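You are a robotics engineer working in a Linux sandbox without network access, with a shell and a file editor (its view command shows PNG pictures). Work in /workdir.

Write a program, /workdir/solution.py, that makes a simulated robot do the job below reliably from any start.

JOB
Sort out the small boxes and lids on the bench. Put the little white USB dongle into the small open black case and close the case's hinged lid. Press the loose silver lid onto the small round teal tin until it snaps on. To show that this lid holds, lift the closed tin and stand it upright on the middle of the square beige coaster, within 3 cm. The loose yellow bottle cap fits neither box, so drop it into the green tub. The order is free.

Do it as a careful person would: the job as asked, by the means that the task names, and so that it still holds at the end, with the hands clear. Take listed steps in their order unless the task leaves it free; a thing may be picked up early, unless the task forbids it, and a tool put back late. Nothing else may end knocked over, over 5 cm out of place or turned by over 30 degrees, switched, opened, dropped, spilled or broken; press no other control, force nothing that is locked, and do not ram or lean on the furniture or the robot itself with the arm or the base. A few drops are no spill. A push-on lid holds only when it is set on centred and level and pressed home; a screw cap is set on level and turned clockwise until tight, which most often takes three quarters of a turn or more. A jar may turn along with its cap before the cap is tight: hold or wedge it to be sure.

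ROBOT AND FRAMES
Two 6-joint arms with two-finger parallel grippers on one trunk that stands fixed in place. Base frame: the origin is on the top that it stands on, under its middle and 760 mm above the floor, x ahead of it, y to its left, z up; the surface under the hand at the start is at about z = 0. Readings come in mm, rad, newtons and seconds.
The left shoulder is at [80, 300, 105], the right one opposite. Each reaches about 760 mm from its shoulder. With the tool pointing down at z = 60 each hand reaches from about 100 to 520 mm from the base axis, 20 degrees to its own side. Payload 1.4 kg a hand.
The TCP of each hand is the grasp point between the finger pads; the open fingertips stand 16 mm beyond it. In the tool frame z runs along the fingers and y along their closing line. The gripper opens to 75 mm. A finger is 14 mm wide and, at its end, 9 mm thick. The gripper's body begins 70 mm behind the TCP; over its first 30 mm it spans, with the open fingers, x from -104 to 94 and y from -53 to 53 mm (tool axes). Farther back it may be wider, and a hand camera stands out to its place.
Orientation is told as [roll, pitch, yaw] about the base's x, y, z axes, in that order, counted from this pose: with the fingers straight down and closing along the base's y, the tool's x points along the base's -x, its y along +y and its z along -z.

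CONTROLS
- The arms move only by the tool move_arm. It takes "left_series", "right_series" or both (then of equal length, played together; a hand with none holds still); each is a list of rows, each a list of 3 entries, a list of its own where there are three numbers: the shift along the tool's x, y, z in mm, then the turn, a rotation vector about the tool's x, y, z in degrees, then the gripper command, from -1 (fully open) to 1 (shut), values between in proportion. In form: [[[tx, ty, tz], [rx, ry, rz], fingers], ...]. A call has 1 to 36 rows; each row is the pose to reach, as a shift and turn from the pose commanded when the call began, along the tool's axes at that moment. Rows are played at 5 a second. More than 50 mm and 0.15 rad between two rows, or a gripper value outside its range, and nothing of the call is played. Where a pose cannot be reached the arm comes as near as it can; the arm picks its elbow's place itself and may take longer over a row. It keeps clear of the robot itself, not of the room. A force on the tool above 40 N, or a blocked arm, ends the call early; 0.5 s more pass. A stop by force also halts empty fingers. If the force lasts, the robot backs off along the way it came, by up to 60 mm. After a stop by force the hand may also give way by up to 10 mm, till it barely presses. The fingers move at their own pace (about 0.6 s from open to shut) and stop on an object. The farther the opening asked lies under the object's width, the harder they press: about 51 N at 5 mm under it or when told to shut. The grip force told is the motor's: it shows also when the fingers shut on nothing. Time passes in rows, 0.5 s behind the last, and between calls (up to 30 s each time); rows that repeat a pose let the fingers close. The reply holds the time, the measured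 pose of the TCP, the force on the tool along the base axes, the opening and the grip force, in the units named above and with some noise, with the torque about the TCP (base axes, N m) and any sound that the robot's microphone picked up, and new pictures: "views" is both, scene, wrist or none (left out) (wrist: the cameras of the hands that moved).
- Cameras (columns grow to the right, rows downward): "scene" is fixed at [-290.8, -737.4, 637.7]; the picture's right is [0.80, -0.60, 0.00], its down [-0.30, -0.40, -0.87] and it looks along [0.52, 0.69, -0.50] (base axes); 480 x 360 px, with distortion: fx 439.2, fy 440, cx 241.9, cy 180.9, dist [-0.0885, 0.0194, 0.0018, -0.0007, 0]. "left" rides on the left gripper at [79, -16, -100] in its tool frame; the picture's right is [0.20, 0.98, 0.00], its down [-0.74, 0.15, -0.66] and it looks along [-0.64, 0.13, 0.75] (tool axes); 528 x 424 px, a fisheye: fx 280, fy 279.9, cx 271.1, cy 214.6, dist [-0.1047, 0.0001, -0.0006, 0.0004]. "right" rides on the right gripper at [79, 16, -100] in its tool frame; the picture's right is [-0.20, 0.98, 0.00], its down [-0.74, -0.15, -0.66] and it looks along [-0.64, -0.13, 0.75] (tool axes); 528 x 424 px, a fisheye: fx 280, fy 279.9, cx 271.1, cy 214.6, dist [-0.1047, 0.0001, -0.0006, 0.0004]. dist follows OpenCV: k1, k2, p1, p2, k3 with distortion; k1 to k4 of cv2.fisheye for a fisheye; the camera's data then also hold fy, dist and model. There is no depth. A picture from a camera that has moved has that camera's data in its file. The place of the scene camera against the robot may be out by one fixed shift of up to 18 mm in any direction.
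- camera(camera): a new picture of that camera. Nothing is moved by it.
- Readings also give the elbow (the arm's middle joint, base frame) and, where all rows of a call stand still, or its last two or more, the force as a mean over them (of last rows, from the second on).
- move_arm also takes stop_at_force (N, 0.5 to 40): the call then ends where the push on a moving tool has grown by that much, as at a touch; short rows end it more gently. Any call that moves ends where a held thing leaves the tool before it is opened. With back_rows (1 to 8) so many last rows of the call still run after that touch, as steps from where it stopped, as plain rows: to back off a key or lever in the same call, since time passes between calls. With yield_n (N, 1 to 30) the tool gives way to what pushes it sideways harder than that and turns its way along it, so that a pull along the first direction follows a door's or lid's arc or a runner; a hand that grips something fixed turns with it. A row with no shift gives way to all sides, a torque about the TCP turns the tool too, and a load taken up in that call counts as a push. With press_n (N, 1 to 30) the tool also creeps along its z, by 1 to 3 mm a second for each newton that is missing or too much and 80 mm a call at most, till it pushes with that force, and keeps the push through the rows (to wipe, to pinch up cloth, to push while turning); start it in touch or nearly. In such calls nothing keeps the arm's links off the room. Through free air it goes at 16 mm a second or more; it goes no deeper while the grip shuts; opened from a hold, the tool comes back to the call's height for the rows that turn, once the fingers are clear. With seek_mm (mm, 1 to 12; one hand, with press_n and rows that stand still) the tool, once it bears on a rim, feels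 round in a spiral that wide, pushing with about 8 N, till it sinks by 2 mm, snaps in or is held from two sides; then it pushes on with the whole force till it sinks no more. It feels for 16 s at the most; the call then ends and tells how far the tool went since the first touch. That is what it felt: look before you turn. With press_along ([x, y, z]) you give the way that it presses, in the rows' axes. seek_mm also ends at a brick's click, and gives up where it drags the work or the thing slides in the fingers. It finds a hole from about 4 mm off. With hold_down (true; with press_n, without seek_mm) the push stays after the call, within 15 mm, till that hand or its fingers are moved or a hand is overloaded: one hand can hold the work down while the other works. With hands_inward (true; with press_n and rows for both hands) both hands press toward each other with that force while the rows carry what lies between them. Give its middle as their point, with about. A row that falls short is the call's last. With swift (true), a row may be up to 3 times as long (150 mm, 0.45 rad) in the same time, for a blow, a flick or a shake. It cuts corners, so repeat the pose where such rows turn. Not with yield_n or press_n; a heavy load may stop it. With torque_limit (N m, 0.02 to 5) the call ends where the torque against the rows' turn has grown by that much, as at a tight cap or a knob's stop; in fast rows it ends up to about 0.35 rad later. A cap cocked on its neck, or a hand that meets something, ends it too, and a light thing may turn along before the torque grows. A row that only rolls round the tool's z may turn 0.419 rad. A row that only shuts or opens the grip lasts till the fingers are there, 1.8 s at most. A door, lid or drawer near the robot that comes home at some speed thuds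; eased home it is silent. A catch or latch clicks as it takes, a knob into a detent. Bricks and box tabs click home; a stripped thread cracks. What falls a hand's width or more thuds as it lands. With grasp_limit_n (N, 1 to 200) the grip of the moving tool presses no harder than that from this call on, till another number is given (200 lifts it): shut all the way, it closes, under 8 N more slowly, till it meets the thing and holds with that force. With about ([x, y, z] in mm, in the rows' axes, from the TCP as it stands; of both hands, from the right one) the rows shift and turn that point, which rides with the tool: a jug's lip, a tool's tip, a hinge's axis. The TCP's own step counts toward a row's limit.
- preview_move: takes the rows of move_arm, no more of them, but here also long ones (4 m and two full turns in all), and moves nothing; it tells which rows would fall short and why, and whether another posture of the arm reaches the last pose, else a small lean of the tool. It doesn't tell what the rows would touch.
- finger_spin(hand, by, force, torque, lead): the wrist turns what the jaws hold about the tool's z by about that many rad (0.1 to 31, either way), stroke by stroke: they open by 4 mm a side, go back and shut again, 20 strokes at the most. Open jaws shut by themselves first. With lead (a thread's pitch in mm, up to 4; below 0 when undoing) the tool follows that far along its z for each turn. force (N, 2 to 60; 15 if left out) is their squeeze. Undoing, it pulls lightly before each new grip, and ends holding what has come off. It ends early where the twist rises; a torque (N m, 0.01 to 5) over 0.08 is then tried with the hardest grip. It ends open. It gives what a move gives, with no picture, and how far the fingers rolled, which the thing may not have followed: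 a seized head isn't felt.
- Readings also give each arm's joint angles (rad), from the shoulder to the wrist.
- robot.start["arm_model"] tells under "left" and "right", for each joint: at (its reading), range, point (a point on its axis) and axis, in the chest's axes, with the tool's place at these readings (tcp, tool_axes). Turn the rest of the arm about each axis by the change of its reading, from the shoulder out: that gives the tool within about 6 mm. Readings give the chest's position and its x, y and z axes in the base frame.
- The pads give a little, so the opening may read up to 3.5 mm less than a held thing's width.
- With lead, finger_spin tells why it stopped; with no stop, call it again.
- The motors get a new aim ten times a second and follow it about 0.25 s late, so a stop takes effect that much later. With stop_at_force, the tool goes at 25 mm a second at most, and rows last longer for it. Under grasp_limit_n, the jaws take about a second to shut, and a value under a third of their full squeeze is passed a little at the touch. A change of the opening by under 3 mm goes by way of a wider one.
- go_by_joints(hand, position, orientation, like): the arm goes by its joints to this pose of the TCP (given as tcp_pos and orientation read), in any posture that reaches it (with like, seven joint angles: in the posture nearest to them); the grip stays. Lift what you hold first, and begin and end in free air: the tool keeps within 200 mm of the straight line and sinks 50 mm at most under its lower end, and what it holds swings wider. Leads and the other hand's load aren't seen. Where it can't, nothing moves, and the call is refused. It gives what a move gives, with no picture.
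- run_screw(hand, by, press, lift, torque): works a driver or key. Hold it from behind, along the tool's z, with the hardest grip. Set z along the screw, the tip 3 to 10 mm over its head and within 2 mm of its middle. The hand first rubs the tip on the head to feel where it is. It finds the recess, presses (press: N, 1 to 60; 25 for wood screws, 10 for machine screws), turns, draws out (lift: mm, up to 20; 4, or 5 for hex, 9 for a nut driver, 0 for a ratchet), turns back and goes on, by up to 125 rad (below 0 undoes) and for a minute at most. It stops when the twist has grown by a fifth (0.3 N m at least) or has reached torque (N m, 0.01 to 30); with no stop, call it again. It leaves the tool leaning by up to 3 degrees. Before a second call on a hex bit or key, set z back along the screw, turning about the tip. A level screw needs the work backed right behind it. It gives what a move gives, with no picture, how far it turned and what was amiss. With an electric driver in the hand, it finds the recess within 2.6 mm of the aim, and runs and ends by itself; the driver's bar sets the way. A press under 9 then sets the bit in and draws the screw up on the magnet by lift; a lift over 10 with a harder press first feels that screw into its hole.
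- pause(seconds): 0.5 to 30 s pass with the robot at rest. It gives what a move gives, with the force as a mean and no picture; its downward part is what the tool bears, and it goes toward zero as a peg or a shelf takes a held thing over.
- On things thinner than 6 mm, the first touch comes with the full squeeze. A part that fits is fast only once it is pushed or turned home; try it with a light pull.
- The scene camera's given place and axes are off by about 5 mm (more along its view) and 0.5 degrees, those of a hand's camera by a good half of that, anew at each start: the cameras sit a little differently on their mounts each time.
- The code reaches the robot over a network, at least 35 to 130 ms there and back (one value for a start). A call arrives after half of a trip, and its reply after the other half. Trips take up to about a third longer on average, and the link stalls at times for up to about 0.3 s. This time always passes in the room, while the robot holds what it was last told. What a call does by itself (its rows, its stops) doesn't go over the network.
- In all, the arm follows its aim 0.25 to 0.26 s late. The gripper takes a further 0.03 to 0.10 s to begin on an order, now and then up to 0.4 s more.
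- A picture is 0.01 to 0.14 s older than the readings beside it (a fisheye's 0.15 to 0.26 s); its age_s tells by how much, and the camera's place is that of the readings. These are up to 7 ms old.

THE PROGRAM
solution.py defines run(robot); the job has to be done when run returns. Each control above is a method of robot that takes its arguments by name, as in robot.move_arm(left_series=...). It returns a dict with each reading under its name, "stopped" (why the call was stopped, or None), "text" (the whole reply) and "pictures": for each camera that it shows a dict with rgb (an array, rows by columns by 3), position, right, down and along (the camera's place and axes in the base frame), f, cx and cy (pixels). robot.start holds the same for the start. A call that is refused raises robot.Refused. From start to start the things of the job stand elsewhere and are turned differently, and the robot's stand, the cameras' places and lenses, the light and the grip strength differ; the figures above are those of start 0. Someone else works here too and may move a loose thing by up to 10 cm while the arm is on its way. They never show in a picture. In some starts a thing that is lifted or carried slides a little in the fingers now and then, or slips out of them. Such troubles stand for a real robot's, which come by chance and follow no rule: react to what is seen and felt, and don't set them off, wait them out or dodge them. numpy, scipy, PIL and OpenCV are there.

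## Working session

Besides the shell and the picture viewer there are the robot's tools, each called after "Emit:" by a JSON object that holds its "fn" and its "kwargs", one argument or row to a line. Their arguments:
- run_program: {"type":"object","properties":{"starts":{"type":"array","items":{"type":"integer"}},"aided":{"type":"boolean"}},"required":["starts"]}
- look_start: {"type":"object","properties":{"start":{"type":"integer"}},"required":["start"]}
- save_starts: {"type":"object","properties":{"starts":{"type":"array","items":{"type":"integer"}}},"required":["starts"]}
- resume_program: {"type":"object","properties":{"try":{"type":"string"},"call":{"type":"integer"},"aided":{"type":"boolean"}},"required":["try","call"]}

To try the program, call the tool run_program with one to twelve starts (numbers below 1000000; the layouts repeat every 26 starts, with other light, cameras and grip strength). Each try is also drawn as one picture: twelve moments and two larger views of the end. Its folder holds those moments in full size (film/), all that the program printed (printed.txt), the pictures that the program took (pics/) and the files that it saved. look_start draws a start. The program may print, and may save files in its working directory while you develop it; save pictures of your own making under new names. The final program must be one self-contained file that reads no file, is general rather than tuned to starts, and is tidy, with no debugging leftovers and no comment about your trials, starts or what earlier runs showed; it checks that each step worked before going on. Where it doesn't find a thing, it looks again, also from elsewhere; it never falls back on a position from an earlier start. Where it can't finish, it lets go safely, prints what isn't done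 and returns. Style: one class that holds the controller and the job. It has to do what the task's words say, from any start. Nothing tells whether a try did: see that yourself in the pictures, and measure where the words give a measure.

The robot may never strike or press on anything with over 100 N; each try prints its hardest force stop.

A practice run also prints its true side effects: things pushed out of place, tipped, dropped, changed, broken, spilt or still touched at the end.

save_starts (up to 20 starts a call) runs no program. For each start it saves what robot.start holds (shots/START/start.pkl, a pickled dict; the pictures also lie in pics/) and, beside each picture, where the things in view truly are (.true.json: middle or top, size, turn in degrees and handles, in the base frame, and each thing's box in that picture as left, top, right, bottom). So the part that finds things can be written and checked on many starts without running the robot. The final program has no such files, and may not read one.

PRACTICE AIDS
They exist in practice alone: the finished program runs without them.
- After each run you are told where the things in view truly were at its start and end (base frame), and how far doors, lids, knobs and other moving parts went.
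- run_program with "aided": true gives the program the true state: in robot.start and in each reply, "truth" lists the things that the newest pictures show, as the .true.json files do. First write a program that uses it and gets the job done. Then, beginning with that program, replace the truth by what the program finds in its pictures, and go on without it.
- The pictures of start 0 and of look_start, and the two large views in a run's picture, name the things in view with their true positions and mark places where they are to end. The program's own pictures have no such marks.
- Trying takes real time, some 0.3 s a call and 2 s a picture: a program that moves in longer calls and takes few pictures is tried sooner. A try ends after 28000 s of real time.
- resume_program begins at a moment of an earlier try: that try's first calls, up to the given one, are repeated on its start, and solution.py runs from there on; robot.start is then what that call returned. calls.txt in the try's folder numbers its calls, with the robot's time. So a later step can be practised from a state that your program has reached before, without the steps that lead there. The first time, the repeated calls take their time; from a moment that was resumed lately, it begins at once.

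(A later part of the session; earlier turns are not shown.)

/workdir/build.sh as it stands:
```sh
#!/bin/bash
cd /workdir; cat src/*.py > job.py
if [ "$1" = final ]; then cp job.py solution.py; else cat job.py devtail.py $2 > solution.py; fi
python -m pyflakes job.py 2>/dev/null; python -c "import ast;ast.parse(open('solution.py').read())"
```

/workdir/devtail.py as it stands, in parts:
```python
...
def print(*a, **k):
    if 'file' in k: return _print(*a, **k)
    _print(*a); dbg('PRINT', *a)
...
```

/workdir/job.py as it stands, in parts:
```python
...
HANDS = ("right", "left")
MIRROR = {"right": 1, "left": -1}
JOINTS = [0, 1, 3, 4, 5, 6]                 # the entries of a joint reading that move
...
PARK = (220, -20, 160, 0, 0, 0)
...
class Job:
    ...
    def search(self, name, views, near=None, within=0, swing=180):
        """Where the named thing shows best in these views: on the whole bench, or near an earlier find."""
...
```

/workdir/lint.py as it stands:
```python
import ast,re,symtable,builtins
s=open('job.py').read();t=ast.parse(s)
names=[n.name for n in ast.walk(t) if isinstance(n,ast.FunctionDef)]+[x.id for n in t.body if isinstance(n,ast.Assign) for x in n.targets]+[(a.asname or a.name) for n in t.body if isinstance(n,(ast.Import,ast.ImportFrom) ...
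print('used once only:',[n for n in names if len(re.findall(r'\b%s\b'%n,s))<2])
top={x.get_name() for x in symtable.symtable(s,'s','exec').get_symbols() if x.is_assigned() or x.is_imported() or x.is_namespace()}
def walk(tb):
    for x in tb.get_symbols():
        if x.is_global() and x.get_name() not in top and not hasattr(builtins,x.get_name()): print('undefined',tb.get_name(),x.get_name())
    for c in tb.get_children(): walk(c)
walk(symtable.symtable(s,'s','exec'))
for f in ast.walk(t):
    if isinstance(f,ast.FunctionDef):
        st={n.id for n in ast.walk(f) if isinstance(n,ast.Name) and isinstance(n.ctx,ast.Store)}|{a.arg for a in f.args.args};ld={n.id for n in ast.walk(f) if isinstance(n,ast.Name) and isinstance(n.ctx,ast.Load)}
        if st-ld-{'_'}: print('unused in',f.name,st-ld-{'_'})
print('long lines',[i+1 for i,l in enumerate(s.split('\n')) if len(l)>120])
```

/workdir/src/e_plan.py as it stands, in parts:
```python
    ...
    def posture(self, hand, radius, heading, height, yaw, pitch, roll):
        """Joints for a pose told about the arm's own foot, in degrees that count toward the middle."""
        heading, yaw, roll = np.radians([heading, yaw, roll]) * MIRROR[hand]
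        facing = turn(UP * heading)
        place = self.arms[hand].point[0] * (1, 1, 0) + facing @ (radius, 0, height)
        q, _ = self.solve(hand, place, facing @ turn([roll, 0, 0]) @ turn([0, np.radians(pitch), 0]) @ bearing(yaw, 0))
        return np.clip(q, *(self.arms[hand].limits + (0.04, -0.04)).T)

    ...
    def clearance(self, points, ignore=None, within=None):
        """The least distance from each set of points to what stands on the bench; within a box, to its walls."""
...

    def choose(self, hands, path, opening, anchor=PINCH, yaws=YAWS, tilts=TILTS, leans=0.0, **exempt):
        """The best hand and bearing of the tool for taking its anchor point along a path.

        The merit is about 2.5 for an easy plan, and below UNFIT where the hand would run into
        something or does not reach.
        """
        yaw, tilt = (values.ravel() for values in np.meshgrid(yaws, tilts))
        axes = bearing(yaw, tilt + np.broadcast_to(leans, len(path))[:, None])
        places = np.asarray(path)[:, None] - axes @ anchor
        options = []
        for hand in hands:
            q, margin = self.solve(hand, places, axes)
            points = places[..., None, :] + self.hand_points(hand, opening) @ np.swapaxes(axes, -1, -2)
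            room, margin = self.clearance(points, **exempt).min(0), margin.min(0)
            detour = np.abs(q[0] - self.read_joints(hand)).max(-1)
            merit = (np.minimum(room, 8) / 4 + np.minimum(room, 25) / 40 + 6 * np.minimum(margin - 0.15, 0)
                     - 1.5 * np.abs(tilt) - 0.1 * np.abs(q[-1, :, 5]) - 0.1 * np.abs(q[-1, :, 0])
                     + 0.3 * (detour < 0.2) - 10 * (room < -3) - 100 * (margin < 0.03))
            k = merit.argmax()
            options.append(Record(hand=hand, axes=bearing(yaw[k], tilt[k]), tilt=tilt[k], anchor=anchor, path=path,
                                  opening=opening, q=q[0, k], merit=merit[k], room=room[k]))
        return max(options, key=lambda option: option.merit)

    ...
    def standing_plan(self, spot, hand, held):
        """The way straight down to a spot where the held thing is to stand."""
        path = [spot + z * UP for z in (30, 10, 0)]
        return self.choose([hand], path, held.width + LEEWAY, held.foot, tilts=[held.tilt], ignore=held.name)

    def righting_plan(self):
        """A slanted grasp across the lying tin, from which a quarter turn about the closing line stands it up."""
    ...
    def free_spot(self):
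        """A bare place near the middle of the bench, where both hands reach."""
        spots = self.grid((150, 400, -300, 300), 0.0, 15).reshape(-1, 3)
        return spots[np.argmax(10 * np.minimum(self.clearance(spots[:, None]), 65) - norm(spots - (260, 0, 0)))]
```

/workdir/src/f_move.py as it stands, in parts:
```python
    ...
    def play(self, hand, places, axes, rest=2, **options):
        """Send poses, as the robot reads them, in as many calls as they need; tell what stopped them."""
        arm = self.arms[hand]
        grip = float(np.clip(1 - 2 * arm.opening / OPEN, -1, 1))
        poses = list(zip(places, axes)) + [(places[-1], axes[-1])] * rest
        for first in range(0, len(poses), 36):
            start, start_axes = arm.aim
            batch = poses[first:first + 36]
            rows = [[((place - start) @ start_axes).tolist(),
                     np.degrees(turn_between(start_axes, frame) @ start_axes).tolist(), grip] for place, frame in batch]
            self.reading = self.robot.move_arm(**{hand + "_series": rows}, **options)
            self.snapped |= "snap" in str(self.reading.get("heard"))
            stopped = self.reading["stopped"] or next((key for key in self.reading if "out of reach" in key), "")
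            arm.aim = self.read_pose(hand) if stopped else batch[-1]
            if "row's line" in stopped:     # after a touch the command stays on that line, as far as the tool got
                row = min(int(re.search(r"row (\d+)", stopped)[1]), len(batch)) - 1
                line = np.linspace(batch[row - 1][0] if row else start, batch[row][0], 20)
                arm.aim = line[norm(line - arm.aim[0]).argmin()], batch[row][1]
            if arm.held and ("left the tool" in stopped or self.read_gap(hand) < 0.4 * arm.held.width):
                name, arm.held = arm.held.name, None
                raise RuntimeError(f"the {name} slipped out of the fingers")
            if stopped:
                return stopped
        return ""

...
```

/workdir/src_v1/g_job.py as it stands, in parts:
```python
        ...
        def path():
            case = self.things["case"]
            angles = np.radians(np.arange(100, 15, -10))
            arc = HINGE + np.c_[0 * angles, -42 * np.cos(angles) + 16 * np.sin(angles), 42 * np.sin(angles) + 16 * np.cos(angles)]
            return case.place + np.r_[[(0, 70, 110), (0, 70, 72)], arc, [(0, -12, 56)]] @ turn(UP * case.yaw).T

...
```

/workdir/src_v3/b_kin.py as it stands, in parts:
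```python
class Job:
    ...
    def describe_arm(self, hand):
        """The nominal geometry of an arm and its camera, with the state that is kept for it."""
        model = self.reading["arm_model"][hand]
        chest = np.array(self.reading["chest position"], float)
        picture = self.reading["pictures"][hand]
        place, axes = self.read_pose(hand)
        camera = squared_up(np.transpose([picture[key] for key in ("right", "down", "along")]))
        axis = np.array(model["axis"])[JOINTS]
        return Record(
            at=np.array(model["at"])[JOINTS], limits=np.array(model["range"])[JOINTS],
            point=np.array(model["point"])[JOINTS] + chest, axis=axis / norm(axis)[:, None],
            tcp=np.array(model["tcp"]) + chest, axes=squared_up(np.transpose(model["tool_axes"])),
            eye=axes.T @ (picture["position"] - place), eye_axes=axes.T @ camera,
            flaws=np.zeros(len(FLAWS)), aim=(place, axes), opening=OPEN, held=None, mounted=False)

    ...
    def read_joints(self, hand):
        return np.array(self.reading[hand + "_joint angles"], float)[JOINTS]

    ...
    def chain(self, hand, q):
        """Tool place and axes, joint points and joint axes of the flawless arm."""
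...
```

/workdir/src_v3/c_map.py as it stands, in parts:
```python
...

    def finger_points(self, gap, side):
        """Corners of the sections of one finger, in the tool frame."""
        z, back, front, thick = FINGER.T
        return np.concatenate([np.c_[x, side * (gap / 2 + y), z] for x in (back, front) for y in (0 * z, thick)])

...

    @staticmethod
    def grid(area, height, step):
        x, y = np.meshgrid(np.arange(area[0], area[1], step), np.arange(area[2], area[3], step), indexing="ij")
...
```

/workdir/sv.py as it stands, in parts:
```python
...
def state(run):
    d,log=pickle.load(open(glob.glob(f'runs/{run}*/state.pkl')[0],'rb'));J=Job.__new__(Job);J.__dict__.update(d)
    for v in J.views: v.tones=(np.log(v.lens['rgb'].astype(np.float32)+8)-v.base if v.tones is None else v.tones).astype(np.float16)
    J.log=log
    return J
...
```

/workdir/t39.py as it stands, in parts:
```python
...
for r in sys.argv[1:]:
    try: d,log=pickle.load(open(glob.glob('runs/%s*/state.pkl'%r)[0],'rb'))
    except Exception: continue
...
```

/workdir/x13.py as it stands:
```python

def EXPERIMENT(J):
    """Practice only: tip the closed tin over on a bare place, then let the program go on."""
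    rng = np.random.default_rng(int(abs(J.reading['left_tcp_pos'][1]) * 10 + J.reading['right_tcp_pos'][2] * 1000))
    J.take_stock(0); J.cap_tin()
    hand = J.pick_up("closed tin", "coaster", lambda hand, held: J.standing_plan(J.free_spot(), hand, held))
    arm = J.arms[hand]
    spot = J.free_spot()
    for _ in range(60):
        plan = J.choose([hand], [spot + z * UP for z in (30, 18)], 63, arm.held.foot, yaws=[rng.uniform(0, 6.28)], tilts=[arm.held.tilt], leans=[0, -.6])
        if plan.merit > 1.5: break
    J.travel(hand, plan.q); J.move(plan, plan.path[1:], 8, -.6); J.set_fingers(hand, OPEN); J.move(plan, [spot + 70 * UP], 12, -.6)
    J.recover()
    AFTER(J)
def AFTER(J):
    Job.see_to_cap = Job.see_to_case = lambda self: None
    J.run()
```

```bash
cd /workdir && python - <<'E'
def sub(p,a,b):
    s=open(p).read();assert s.count(a)==1,(p,a,s.count(a));open(p,'w').write(s.replace(a,b))
sub('src/e_plan.py','''            room, margin = self.clearance(points, **exempt).min(0), margin.min(0)
''','''            room = np.minimum(self.clearance(points, **exempt), self.wrist_clearance(hand, q)).min(0)
            margin = margin.min(0)
''')
sub('src/e_plan.py','''    def choose(self''','''    def wrist_clearance(self, hand, q):
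        """The room round the motor that juts out behind the wrist; none near where the arm was once blocked."""
        arm = self.arms[hand]
        _, _, points, directions = self.chain(hand, q + arm.flaws[:6])
        room = self.clearance((points - 45 * MIRROR[hand] * directions)[..., 4:5, :]) - 30
        for blocked in arm.blocked:
            room[np.abs(q - blocked).max(-1) < 0.2] = -10
        return room

    def choose(self''')
sub('src/b_kin.py','held=None, mounted=False)','held=None, mounted=False, blocked=[])')
sub('src/f_move.py','''            if "row's line" in stopped:''','''            if "something outside" in stopped:
                arm.blocked.append(self.read_joints(hand))
            if "row's line" in stopped:''')
E
cat > t40.py <<'E'
from sv import *
for r in sys.argv[1:]:
    J=state(r);J.reading=J.log[-1][2]
    for a in J.arms.values(): a.blocked=[]
    if 'lying tin' not in J.things: J.things['lying tin']=J.search('lying tin',J.views[-17:-1])
    for name,k,x in J.log:
        if 'blocked' in str(x['stopped']): print('  blocked room %.1f'%J.wrist_clearance('right',np.array(x['right_joint angles'])[JOINTS][None])[0],end='')
    p=J.righting_plan();q=J.standing_plan(J.free_spot(),p.hand,p.held)
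    print('\n',r,p.hand,np.degrees(p.tilt),p.merit,p.room,p.q,'stand',q.merit,q.room,q.q,q.path[-1])
    for h in HANDS:
        qq=J.posture(h,*PARK);_,_,pts,d=J.chain(h,qq);print(h,pts[4],(pts-45*MIRROR[h]*d)[4])
    del J
E
python t40.py 039_start82; grep -h -o "blocked ([^)]*)" runs/*/debug.txt | sort | uniq -c; ./build.sh dev x13.py; python lint.py
```

```text
  blocked room -14.3  blocked room -8.2  blocked room -14.2  blocked room -8.8  blocked room -8.7  blocked room -13.9  blocked room -9.3
 039_start82 right -24.000000000000004 2.343414636103126 41.45598032785259 [ 0.56 -0.01  1.94  1.32  1.16 -1.89] stand 0.5920981010040461 26.5 [ 1.61  0.68  1.55  1.05  2.71 -1.44] [210. 105.   0.]
right [ 347.11 -411.9   327.  ] [ 389.04 -428.25  327.28]
left [356.26 399.54 332.93] [398.78 413.83 336.5 ]
      1 blocked (forearm on something ou {'the right forearm leant on something, up to 41 N': '', 'hardest press of base, trunk or arm so far': '46 N', 'stops so far': 5, 'stopped in row 5 (right hand)
      1 blocked (forearm on something ou {'the right forearm leant on something, up to 43 N': '', 'hardest press of base, trunk or arm so far': '46 N', 'stops so far': 4, 'stopped in row 2 (right hand)
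      1 blocked (forearm on something ou {'the right forearm leant on something, up to 44 N': '', 'hardest press of base, trunk or arm so far': '46 N', 'stops so far': 7, 'stopped in row 4 (right hand)
      1 blocked (forearm on something ou {'the right forearm leant on something, up to 45 N': '', 'hardest press of base, trunk or arm so far': '44 N', 'stops so far': 1, 'stopped in row 7 (right hand)
      1 blocked (forearm on something ou {'the right forearm leant on something, up to 45 N': '', 'hardest press of base, trunk or arm so far': '46 N', 'stops so far': 3, 'stopped in row 6 (right hand)
      1 blocked (forearm on something ou {'the right forearm leant on something, up to 45 N': '', 'hardest press of base, trunk or arm so far': '46 N', 'stops so far': 6, 'stopped in row 7 (right hand)
      1 blocked (forearm on something ou {'the right forearm leant on something, up to 46 N': '', 'hardest press of base, trunk or arm so far': '46 N', 'stops so far': 2, 'stopped in row 4 (right hand)
     14 blocked (forearm on something outside)
used once only: ['__init__']
unused in finger_points {'self'}
long lines []
```

```bash
cd /workdir && grep -l "leant\|hardest press" runs/*/debug.txt; cat runs/0[23]*/debug.txt | grep -o "{'[^}]*}$" | grep -v "views\|stop_at" | sed 's/[0-9.]\+/N/g' | cut -c1-110 | sort | uniq -c | sort -rn | head -12
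```

```text
runs/039_start82/debug.txt
    235 {'hardest press of base, trunk or arm so far': 'N N', 'stops so far': N}
     63 {'heard': 'snap'}
     51 {'stopped in row N (right hand)': "the force on the tool changed by as much as was asked; the commanded pose n
     43 {'stopped in row N (left hand)': "the force on the tool changed by as much as was asked; the commanded pose no
     35 {'heard': 'thud', 'stopped in row N (left hand)': "the force on the tool changed by as much as was asked; the 
     19 {'the right forearm leant on something, up to N N': '', 'hardest press of base, trunk or arm so far': 'N N', '
     17 {'heard': 'thud'}
      3 {'the right tool went since the first touch': [N, N, N]}
      3 {'the right tool went since the first touch': [N, -N, N]}
      2 {'stopped in row N (right hand)': 'the held thing left the tool; the commanded pose is now the measured one'}
      2 {'right hand out of reach, approached as far as the arm can': 'row N (row N: joint N at its end (N is at the s
      2 {'heard': 'pop'}
```

Emit:
{"fn": "run_program", "kwargs": {
  "starts": [82,72,88]
}}

```text
start 82: the program ran to its end; ended at 390 s after 145 calls; force stops 0; side effects: none; picture: runs/040_start82/film.png
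truly, at the start (base frame, mm): usb dongle middle [186.0, 25.0, 4.0], turned -149.0 degrees; charging case middle [317.0, 216.0, 15.0], turned 179.0 degrees; charging case lid middle [317.0, 177.0, 58.0], turned to 100.0 degrees (shut 0.0, open 100.0); string cleaner tin middle [212.0, -178.0, 39.0], turned 117.0 degrees; stone coaster middle [287.0, 1.0, 6.0], turned -154.0 degrees; lid middle [250.0, -310.0, 7.0], turned 0.0 degrees; dead cell tub middle [276.0, -491.0, 35.0], turned -122.0 degrees; tin lid middle [350.0, -230.0, 6.0], turned 0.0 degrees; headphones middle [270.0, 430.0, 37.0], turned 80.0 degrees; pen pot middle [380.0, 590.0, 49.0], turned 0.0 degrees; marker pen middle [50.0, 530.0, 9.0], turned 70.0 degrees
truly, at the end (base frame, mm): usb dongle middle [186.0, 25.0, 4.0], turned -149.0 degrees; charging case middle [317.0, 216.0, 15.0], turned 179.0 degrees; charging case lid middle [317.0, 177.0, 58.0], turned to 100.0 degrees (shut 0.0, open 100.0); string cleaner tin middle [287.0, 0.0, 50.0], turned -73.0 degrees; stone coaster middle [287.0, 1.0, 6.0], turned -154.0 degrees; lid middle [250.0, -310.0, 7.0], turned 0.0 degrees; dead cell tub middle [276.0, -491.0, 35.0], turned -122.0 degrees; headphones middle [270.0, 430.0, 37.0], turned 80.0 degrees; pen pot middle [380.0, 590.0, 49.0], turned 0.0 degrees; marker pen middle [50.0, 530.0, 9.0], turned 70.0 degrees; tin lid middle [287.0, 0.0, 87.0], turned 112.0 degrees; tumbler middle [150.0, 750.0, 46.0], turned 0.0 degrees
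truly, parts that move: charging case lid turns from 0 (shut) to 100 (open) degrees: 100 at the start, 100 to 100 on the way, 100 at the end

start 72: the program ran to its end; ended at 933 s after 315 calls; force stops 0; side effects: string tin tipped; picture: runs/040_start72/film.png
truly, at the start (base frame, mm): usb dongle middle [284.0, 113.0, 4.0], turned -4.0 degrees; charging case middle [280.0, 180.0, 15.0], turned -47.0 degrees; charging case lid middle [309.0, 207.0, 58.0], turned to 100.0 degrees (shut 0.0, open 100.0); string cleaner tin middle [209.0, -163.0, 39.0], turned 26.0 degrees; stone coaster middle [347.0, 3.0, 6.0], turned 81.0 degrees; lid middle [250.0, -310.0, 7.0], turned 0.0 degrees; dead cell tub middle [398.0, -347.0, 35.0], turned -11.0 degrees; tin lid middle [350.0, -230.0, 6.0], turned 0.0 degrees; headphones middle [270.0, 430.0, 37.0], turned 80.0 degrees; pen pot middle [380.0, 590.0, 49.0], turned 0.0 degrees; marker pen middle [50.0, 530.0, 9.0], turned 70.0 degrees
truly, at the end (base frame, mm): usb dongle middle [284.0, 113.0, 4.0], turned -4.0 degrees; charging case middle [280.0, 180.0, 15.0], turned -47.0 degrees; charging case lid middle [309.0, 207.0, 58.0], turned to 100.0 degrees (shut 0.0, open 100.0); string cleaner tin middle [180.0, 0.0, 24.0], turned -80.0 degrees; stone coaster middle [347.0, 3.0, 6.0], turned 81.0 degrees; lid middle [250.0, -310.0, 7.0], turned 0.0 degrees; dead cell tub middle [398.0, -347.0, 35.0], turned -11.0 degrees; headphones middle [270.0, 430.0, 37.0], turned 80.0 degrees; pen pot middle [380.0, 590.0, 49.0], turned 0.0 degrees; marker pen middle [50.0, 530.0, 9.0], turned 70.0 degrees; tumbler middle [150.0, 750.0, 46.0], turned 0.0 degrees; tin lid middle [144.0, -3.0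, 24.0], turned -85.0 degrees
truly, parts that move: charging case lid turns from 0 (shut) to 100 (open) degrees: 100 at the start, 100 to 100 on the way, 100 at the end
Setback: no hand gets at the lying tin
Setback: no hand gets at the lying tin
Setback: no hand gets at the lying tin
Setback: no hand gets at the lying tin
Setback: no hand gets at the lying tin
Setback: no hand gets at the lying tin
Setback: no hand gets at the lying tin
Not done: the tin does not stand closed on the coaster.

start 88: the program ran to its end; ended at 380 s after 141 calls; force stops 0; side effects: none; picture: runs/040_start88/film.png
truly, at the start (base frame, mm): usb dongle middle [222.0, 64.0, 4.0], turned -42.0 degrees; charging case middle [310.0, 182.0, 15.0], turned 106.0 degrees; charging case lid middle [272.0, 171.0, 58.0], turned to 100.0 degrees (shut 0.0, open 100.0); string cleaner tin middle [189.0, -125.0, 39.0], turned 150.0 degrees; stone coaster middle [327.0, -63.0, 6.0], turned -100.0 degrees; lid middle [250.0, -310.0, 7.0], turned 0.0 degrees; dead cell tub middle [390.0, -499.0, 35.0], turned -94.0 degrees; tin lid middle [350.0, -230.0, 6.0], turned 0.0 degrees; headphones middle [270.0, 430.0, 37.0], turned 80.0 degrees; pen pot middle [380.0, 590.0, 49.0], turned 0.0 degrees; marker pen middle [50.0, 530.0, 9.0], turned 70.0 degrees
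truly, at the end (base frame, mm): usb dongle middle [222.0, 64.0, 4.0], turned -42.0 degrees; charging case middle [310.0, 182.0, 15.0], turned 106.0 degrees; charging case lid middle [272.0, 171.0, 58.0], turned to 100.0 degrees (shut 0.0, open 100.0); string cleaner tin middle [328.0, -63.0, 50.0], turned -103.0 degrees; stone coaster middle [327.0, -63.0, 6.0], turned -100.0 degrees; lid middle [250.0, -310.0, 7.0], turned 0.0 degrees; dead cell tub middle [390.0, -499.0, 35.0], turned -94.0 degrees; headphones middle [270.0, 430.0, 37.0], turned 80.0 degrees; pen pot middle [380.0, 590.0, 49.0], turned 0.0 degrees; marker pen middle [50.0, 530.0, 9.0], turned 70.0 degrees; tumbler middle [150.0, 750.0, 46.0], turned 0.0 degrees
truly, parts that move: charging case lid turns from 0 (shut) to 100 (open) degrees: 100 at the start, 100 to 100 on the way, 100 at the end
```

```bash
cd /workdir && python - <<'E'
def sub(p,a,b):
    s=open(p).read();assert s.count(a)==1,(p,a,s.count(a));open(p,'w').write(s.replace(a,b))
sub('src/c_map.py','''    def finger_points(self, gap, side):''','''    @staticmethod
    def finger_points(gap, side):''')
E
./build.sh final; python lint.py; diff final_v3.py solution.py | grep '^[<>]' | grep '^>' | cut -c3- | head -120; md5sum solution.py; wc -l solution.py; cp -r src src_v4; cp solution.py final_v4.py
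```

```text
used once only: ['__init__']
long lines []
    "lying tin": shape((48, 82, 0, 48),
                       {24: outline(47, 82, 1), 45.5: np.concatenate([bar(20, y, 8) for y in (-21, 9, 29, 41, 41)])},
                       (45.5, np.r_[bar(20, -31), bar(20, 19)]), TEAL, 0.4, 360, grip=24),
TINS = ("open tin", "closed tin", "lying tin")
RIGHTING = np.radians([36, -36, 24, -24])   # tilts at which a lying tin may be grasped
RIGHTING_GRIP = 72.0                        # from its foot: on the lid, as squeezing the wall springs it off
            flaws=np.zeros(len(FLAWS)), aim=(place, axes), opening=OPEN, held=None, mounted=False, blocked=[])
    @staticmethod
    def finger_points(gap, side):
        for rivals in (CASES, TINS, DONGLES):
            for name in sorted(self.things.keys() & rivals, key=lambda name: self.things[name].score)[:-1]:
                del self.things[name]
    def wrist_clearance(self, hand, q):
        """The room round the motor that juts out behind the wrist; none near where the arm was once blocked."""
        arm = self.arms[hand]
        _, _, points, directions = self.chain(hand, q + arm.flaws[:6])
        room = self.clearance((points - 45 * MIRROR[hand] * directions)[..., 4:5, :]) - 30
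        for blocked in arm.blocked:
            room[np.abs(q - blocked).max(-1) < 0.2] = -10
        return room

            room = np.minimum(self.clearance(points, **exempt), self.wrist_clearance(hand, q)).min(0)
            margin = margin.min(0)
    def righting_plan(self):
        """A slanted grasp across the lying tin, from which a quarter turn about the closing line stands it up."""
        tin, look = self.thing("lying tin"), SHAPES["lying tin"]
        width, length = look.size[:2]
        spot = tin.place + turn(UP * tin.yaw) @ (0, RIGHTING_GRIP - length / 2, 0)
        path = [spot + z * UP for z in (85, 65, look.grip)]
        options = []
        for hand, tilt in product(HANDS, RIGHTING):
            quarter = np.copysign(np.pi / 2, tilt)
            plan = self.choose([hand], path, width + LEEWAY, yaws=[tin.yaw + quarter], tilts=[tilt], ignore="lying tin")
            foot = PINCH - RIGHTING_GRIP * bearing(0, tilt - quarter)[2]
            plan.held = self.hold("closed tin", foot, tilt - quarter, width)
            plan.merit += self.standing_plan(self.free_spot(), hand, plan.held).merit
            options.append(plan)
        return max(options, key=lambda plan: plan.merit)

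            if "something outside" in stopped:
                arm.blocked.append(self.read_joints(hand))
        floor = TALLEST if not arm.held and norm(places[0, 0, :2] - places[-1, 0, :2]) > 60 else 0
        room = np.minimum(self.clearance(swept).min(0), swept[..., 2].min((0, 2)) - floor)
    def pinch(self, name, plan):
        """Go down round a thing, shut the fingers and check that they stop at its width."""

    def pick_up(self, name, goal, onward):
        """Grasp a thing with the hand that can take it on from there, lift it and return that hand."""
        plan = self.approach(name, lambda: self.grasp_plan(name, goal, onward))
        self.pinch(name, plan)
        hand = plan.hand
        self.arms[hand].held = self.hold(name, foot, plan.tilt, plan.held.width)
    def set_aside(self, hand):
        """Stand what the hand holds on a bare place, and return that place."""
        plan = self.standing_plan(self.free_spot(), hand, self.arms[hand].held)
        self.travel(hand, plan.q)
        self.stand_down(plan)
        return plan.path[-1]

        """Set down whatever a hand still holds, and take the hands out of the way."""
                    self.set_aside(hand)
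    def right_tin(self):
        """Stand a toppled tin up again; the next look at it is the check."""
        plan = self.approach("lying tin", self.righting_plan)
        self.pinch("lying tin", plan)
        del self.things["lying tin"]
        self.arms[plan.hand].held = plan.held
        self.move(plan, [plan.path[2] + RIGHTING_GRIP * UP], 8)
        place = self.set_aside(plan.hand)
        self.things["closed tin" if self.lid_pressed else "open tin"] = Record(place=place, yaw=0.0, score=0.0)

        if "lying tin" in self.things:
            self.right_tin()
eb7a85a7a23503a1592b8f50cdf3908f  solution.py
1277 solution.py
```

Emit:
{"fn": "run_program", "kwargs": {
  "starts": [1050,1051,1052,1053,1054,1055,1056,1057]
}}

```text
start 1050: the program ran to its end; ended at 373 s after 143 calls; force stops 0; side effects: none; picture: runs/041_start1050/film.png
truly, at the start (base frame, mm): usb dongle middle [222.0, 64.0, 4.0], turned -42.0 degrees; charging case middle [310.0, 182.0, 15.0], turned 106.0 degrees; charging case lid middle [272.0, 171.0, 58.0], turned to 100.0 degrees (shut 0.0, open 100.0); string cleaner tin middle [189.0, -125.0, 39.0], turned 150.0 degrees; stone coaster middle [327.0, -63.0, 6.0], turned -100.0 degrees; lid middle [250.0, -310.0, 7.0], turned 0.0 degrees; dead cell tub middle [390.0, -499.0, 35.0], turned -94.0 degrees; tin lid middle [350.0, -230.0, 6.0], turned 0.0 degrees; headphones middle [270.0, 430.0, 37.0], turned 80.0 degrees; pen pot middle [380.0, 590.0, 49.0], turned 0.0 degrees
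truly, at the end (base frame, mm): charging case middle [310.0, 182.0, 15.0], turned 106.0 degrees; charging case lid middle [310.0, 182.0, 36.0], turned to -0.0 degrees (shut 0.0, open 100.0); string cleaner tin middle [327.0, -61.0, 50.0], turned 47.0 degrees; stone coaster middle [327.0, -63.0, 6.0], turned -100.0 degrees; lid middle [385.0, -502.0, 11.0], turned -135.0 degrees; dead cell tub middle [390.0, -499.0, 35.0], turned -94.0 degrees; headphones middle [270.0, 430.0, 37.0], turned 80.0 degrees; pen pot middle [380.0, 590.0, 49.0], turned 0.0 degrees; tin lid middle [327.0, -61.0, 87.0], turned -165.0 degrees; tumbler middle [150.0, 750.0, 46.0], turned 0.0 degrees
truly, parts that move: charging case lid turns from 0 (shut) to 100 (open) degrees: 100 at the start, -0 to 100 on the way, -0 at the end

start 1051: the program ran to its end; ended at 548 s after 196 calls; force stops 0; side effects: none; picture: runs/041_start1051/film.png
truly, at the start (base frame, mm): usb dongle middle [118.0, -33.0, 4.0], turned 17.0 degrees; charging case middle [359.0, 103.0, 15.0], turned -170.0 degrees; charging case lid middle [366.0, 64.0, 58.0], turned to 100.0 degrees (shut 0.0, open 100.0); string cleaner tin middle [169.0, -204.0, 39.0], turned 23.0 degrees; stone coaster middle [336.0, -88.0, 6.0], turned -71.0 degrees; lid middle [250.0, -310.0, 7.0], turned 0.0 degrees; dead cell tub middle [365.0, -486.0, 35.0], turned -84.0 degrees; tin lid middle [350.0, -230.0, 6.0], turned 0.0 degrees; headphones middle [270.0, 430.0, 37.0], turned 80.0 degrees; pen pot middle [380.0, 590.0, 49.0], turned 0.0 degrees; marker pen middle [50.0, 530.0, 9.0], turned 70.0 degrees
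truly, at the end (base frame, mm): charging case middle [359.0, 103.0, 15.0], turned -170.0 degrees; charging case lid middle [359.0, 103.0, 36.0], turned to -0.0 degrees (shut 0.0, open 100.0); string cleaner tin middle [335.0, -91.0, 50.0], turned 95.0 degrees; stone coaster middle [336.0, -88.0, 6.0], turned -71.0 degrees; lid middle [367.0, -491.0, 11.0], turned -125.0 degrees; dead cell tub middle [365.0, -486.0, 35.0], turned -84.0 degrees; tin lid middle [335.0, -91.0, 87.0], turned -31.0 degrees; marker pen middle [50.0, 530.0, 9.0], turned 70.0 degrees
truly, parts that move: charging case lid turns from 0 (shut) to 100 (open) degrees: 100 at the start, -0 to 100 on the way, -0 at the end
Setback: the cap slipped out of the fingers

start 1052: the program ran to its end; ended at 372 s after 142 calls; force stops 0; side effects: none; picture: runs/041_start1052/film.png
truly, at the start (base frame, mm): usb dongle middle [186.0, -4.0, 4.0], turned 16.0 degrees; charging case middle [346.0, 144.0, 15.0], turned 146.0 degrees; charging case lid middle [324.0, 111.0, 58.0], turned to 100.0 degrees (shut 0.0, open 100.0); string cleaner tin middle [106.0, -122.0, 39.0], turned -73.0 degrees; stone coaster middle [380.0, -112.0, 6.0], turned -57.0 degrees; lid middle [250.0, -310.0, 7.0], turned 0.0 degrees; dead cell tub middle [337.0, -423.0, 35.0], turned -14.0 degrees; tin lid middle [350.0, -230.0, 6.0], turned 0.0 degrees; headphones middle [270.0, 430.0, 37.0], turned 80.0 degrees; pen pot middle [380.0, 590.0, 49.0], turned 0.0 degrees; marker pen middle [50.0, 530.0, 9.0], turned 70.0 degrees
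truly, at the end (base frame, mm): charging case middle [346.0, 144.0, 15.0], turned 146.0 degrees; charging case lid middle [346.0, 144.0, 36.0], turned to -0.0 degrees (shut 0.0, open 100.0); string cleaner tin middle [379.0, -111.0, 50.0], turned -15.0 degrees; stone coaster middle [380.0, -112.0, 6.0], turned -57.0 degrees; lid middle [337.0, -426.0, 11.0], turned 45.0 degrees; dead cell tub middle [337.0, -423.0, 35.0], turned -14.0 degrees; headphones middle [270.0, 430.0, 37.0], turned 80.0 degrees; tin lid middle [379.0, -111.0, 87.0], turned 0.0 degrees; marker pen middle [50.0, 530.0, 9.0], turned 70.0 degrees
truly, parts that move: charging case lid turns from 0 (shut) to 100 (open) degrees: 100 at the start, -0 to 100 on the way, -0 at the end

start 1053: the program ran to its end; ended at 368 s after 143 calls; force stops 0; side effects: none; picture: runs/041_start1053/film.png
truly, at the start (base frame, mm): usb dongle middle [157.0, 110.0, 4.0], turned 32.0 degrees; charging case middle [313.0, 160.0, 15.0], turned -34.0 degrees; charging case lid middle [335.0, 193.0, 58.0], turned to 100.0 degrees (shut 0.0, open 100.0); string cleaner tin middle [116.0, 27.0, 39.0], turned 131.0 degrees; stone coaster middle [360.0, -10.0, 6.0], turned 143.0 degrees; lid middle [250.0, -210.0, 7.0], turned 0.0 degrees; dead cell tub middle [323.0, -392.0, 35.0], turned -5.0 degrees; tin lid middle [350.0, -130.0, 6.0], turned 0.0 degrees; headphones middle [270.0, 530.0, 37.0], turned 80.0 degrees; pen pot middle [380.0, 690.0, 49.0], turned 0.0 degrees
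truly, at the end (base frame, mm): charging case middle [313.0, 160.0, 15.0], turned -35.0 degrees; charging case lid middle [313.0, 160.0, 36.0], turned to -0.0 degrees (shut 0.0, open 100.0); string cleaner tin middle [359.0, -12.0, 50.0], turned 18.0 degrees; stone coaster middle [360.0, -10.0, 6.0], turned 143.0 degrees; lid middle [326.0, -397.0, 11.0], turned -63.0 degrees; dead cell tub middle [323.0, -392.0, 35.0], turned -5.0 degrees; headphones middle [270.0, 530.0, 37.0], turned 80.0 degrees; pen pot middle [380.0, 690.0, 49.0], turned 0.0 degrees; marker pen middle [50.0, 630.0, 9.0], turned 70.0 degrees; tin lid middle [359.0, -12.0, 87.0], turned -90.0 degrees
truly, parts that move: charging case lid turns from 0 (shut) to 100 (open) degrees: 100 at the start, -0 to 100 on the way, -0 at the end

start 1054: the program ran to its end; ended at 374 s after 139 calls; force stops 0; side effects: none; picture: runs/041_start1054/film.png
truly, at the start (base frame, mm): usb dongle middle [218.0, 193.0, 4.0], turned -67.0 degrees; charging case middle [356.0, 222.0, 15.0], turned 138.0 degrees; charging case lid middle [330.0, 192.0, 58.0], turned to 100.0 degrees (shut 0.0, open 100.0); string cleaner tin middle [145.0, 24.0, 39.0], turned -138.0 degrees; stone coaster middle [315.0, 63.0, 6.0], turned 177.0 degrees; lid middle [250.0, -260.0, 7.0], turned 0.0 degrees; dead cell tub middle [287.0, -416.0, 35.0], turned 72.0 degrees; tin lid middle [350.0, -180.0, 6.0], turned 0.0 degrees; headphones middle [270.0, 480.0, 37.0], turned 80.0 degrees; pen pot middle [380.0, 640.0, 49.0], turned 0.0 degrees
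truly, at the end (base frame, mm): charging case middle [356.0, 222.0, 15.0], turned 138.0 degrees; charging case lid middle [356.0, 222.0, 36.0], turned to -0.0 degrees (shut 0.0, open 100.0); string cleaner tin middle [316.0, 64.0, 50.0], turned -17.0 degrees; stone coaster middle [315.0, 63.0, 6.0], turned 177.0 degrees; lid middle [335.0, -367.0, 11.0], turned -90.0 degrees; dead cell tub middle [338.0, -366.0, 35.0], turned 71.0 degrees; headphones middle [270.0, 480.0, 37.0], turned 80.0 degrees; tin lid middle [316.0, 64.0, 87.0], turned 92.0 degrees; marker pen middle [50.0, 580.0, 9.0], turned 70.0 degrees
truly, parts that move: charging case lid turns from 0 (shut) to 100 (open) degrees: 100 at the start, -0 to 100 on the way, -0 at the end

start 1055: the program ran to its end; ended at 384 s after 144 calls; force stops 0; side effects: none; picture: runs/041_start1055/film.png
truly, at the start (base frame, mm): usb dongle middle [251.0, 21.0, 4.0], turned -155.0 degrees; charging case middle [397.0, 127.0, 15.0], turned -172.0 degrees; charging case lid middle [402.0, 88.0, 58.0], turned to 100.0 degrees (shut 0.0, open 100.0); string cleaner tin middle [178.0, -81.0, 39.0], turned 3.0 degrees; stone coaster middle [371.0, -117.0, 6.0], turned 72.0 degrees; lid middle [250.0, -310.0, 7.0], turned 0.0 degrees; dead cell tub middle [291.0, -478.0, 35.0], turned 80.0 degrees; tin lid middle [350.0, -230.0, 6.0], turned 0.0 degrees; headphones middle [270.0, 430.0, 37.0], turned 80.0 degrees; pen pot middle [380.0, 590.0, 49.0], turned 0.0 degrees; marker pen middle [50.0, 530.0, 9.0], turned 70.0 degrees
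truly, at the end (base frame, mm): charging case middle [397.0, 127.0, 15.0], turned -172.0 degrees; charging case lid middle [397.0, 127.0, 36.0], turned to -0.0 degrees (shut 0.0, open 100.0); string cleaner tin middle [370.0, -117.0, 50.0], turned 32.0 degrees; stone coaster middle [371.0, -117.0, 6.0], turned 72.0 degrees; lid middle [290.0, -480.0, 11.0], turned -15.0 degrees; dead cell tub middle [291.0, -478.0, 35.0], turned 80.0 degrees; headphones middle [270.0, 430.0, 37.0], turned 80.0 degrees; tin lid middle [370.0, -117.0, 87.0], turned 14.0 degrees; marker pen middle [50.0, 530.0, 9.0], turned 70.0 degrees
truly, parts that move: charging case lid turns from 0 (shut) to 100 (open) degrees: 100 at the start, -0 to 100 on the way, -0 at the end

start 1056: the program ran to its end; ended at 392 s after 144 calls; force stops 0; side effects: none; picture: runs/041_start1056/film.png
truly, at the start (base frame, mm): charging case middle [426.0, 182.0, 15.0], turned -33.0 degrees; charging case lid middle [448.0, 215.0, 58.0], turned to 100.0 degrees (shut 0.0, open 100.0); string cleaner tin middle [200.0, -114.0, 39.0], turned 93.0 degrees; stone coaster middle [240.0, 112.0, 6.0], turned -91.0 degrees; lid middle [250.0, -210.0, 7.0], turned 0.0 degrees; dead cell tub middle [255.0, -317.0, 35.0], turned -126.0 degrees; tin lid middle [350.0, -130.0, 6.0], turned 0.0 degrees; headphones middle [270.0, 530.0, 37.0], turned 80.0 degrees; pen pot middle [380.0, 690.0, 49.0], turned 0.0 degrees
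truly, at the end (base frame, mm): charging case middle [431.0, 178.0, 15.0], turned -34.0 degrees; charging case lid middle [431.0, 178.0, 36.0], turned to -0.0 degrees (shut 0.0, open 100.0); string cleaner tin middle [238.0, 113.0, 50.0], turned 8.0 degrees; stone coaster middle [240.0, 112.0, 6.0], turned -91.0 degrees; lid middle [253.0, -320.0, 11.0], turned -57.0 degrees; dead cell tub middle [255.0, -317.0, 35.0], turned -126.0 degrees; headphones middle [270.0, 530.0, 37.0], turned 80.0 degrees; tin lid middle [238.0, 113.0, 87.0], turned -136.0 degrees; pen pot middle [380.0, 690.0, 49.0], turned 0.0 degrees; marker pen middle [50.0, 630.0, 9.0], turned 70.0 degrees
truly, parts that move: charging case lid turns from 0 (shut) to 100 (open) degrees: 100 at the start, -0 to 100 on the way, -0 at the end

start 1057: the program ran to its end; ended at 498 s after 177 calls; force stops 0; side effects: none; picture: runs/041_start1057/film.png
truly, at the start (base frame, mm): usb dongle middle [165.0, 112.0, 4.0], turned -64.0 degrees; charging case middle [431.0, 217.0, 15.0], turned 75.0 degrees; charging case lid middle [393.0, 227.0, 58.0], turned to 100.0 degrees (shut 0.0, open 100.0); string cleaner tin middle [143.0, -150.0, 39.0], turned -53.0 degrees; stone coaster middle [304.0, -9.0, 6.0], turned -61.0 degrees; lid middle [250.0, -210.0, 7.0], turned 0.0 degrees; dead cell tub middle [355.0, -323.0, 35.0], turned 15.0 degrees; tin lid middle [350.0, -130.0, 6.0], turned 0.0 degrees; headphones middle [270.0, 530.0, 37.0], turned 80.0 degrees; pen pot middle [380.0, 690.0, 49.0], turned 0.0 degrees
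truly, at the end (base frame, mm): charging case lid middle [431.0, 217.0, 36.0], turned to -0.0 degrees (shut 0.0, open 100.0); string cleaner tin middle [302.0, -8.0, 50.0], turned -119.0 degrees; stone coaster middle [304.0, -9.0, 6.0], turned -61.0 degrees; lid middle [327.0, -347.0, 11.0], turned -5.0 degrees; dead cell tub middle [355.0, -323.0, 35.0], turned 15.0 degrees; headphones middle [270.0, 530.0, 37.0], turned 80.0 degrees; pen pot middle [380.0, 690.0, 49.0], turned 0.0 degrees; marker pen middle [50.0, 630.0, 9.0], turned 70.0 degrees; tin lid middle [302.0, -8.0, 87.0], turned -150.0 degrees
truly, parts that move: charging case lid turns from 0 (shut) to 100 (open) degrees: 100 at the start, -0 to 100 on the way, -0 at the end
Setback: the cap did not land in the tub
```

```bash
cd /workdir && cat > proof.py <<'E'
"""python proof.py RUN [start:i,j,k ...] : dongle in the case, shut case and final tin picture of each try"""
import sys,glob,cv2,numpy as np
rows=[];special=dict(a.split(':') for a in sys.argv[2:])
for d in sorted(glob.glob('runs/%s*'%sys.argv[1])):
    P=sorted(p for p in glob.glob(d+'/pics/*.png') if 'scene' not in p);s=d.split('start')[1]
    ims=[]
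    for k in eval(special.get(s,'-10,-8,-1')):
        im=cv2.imread(P[k]);im=(255*(im/255.)**.65).astype(np.uint8)[:260,110:430];im=cv2.resize(im,(232,188),interpolation=cv2.INTER_AREA);ims.append(im)
    cv2.putText(ims[0],s,(4,16),0,.6,(0,255,255),2);rows+=[np.hstack(ims[i:i+3]) for i in range(0,len(ims),3)]
if len(rows)%2: rows.append(rows[0]*0)
cv2.imwrite('v/a.png',np.vstack([np.hstack(rows[i:i+2]) for i in range(0,len(rows),2)]))
E
python proof.py 041 1051:-14,-12,-5 1057:-11,-9,-2,22,23,-1
```

```text
(no output)
```

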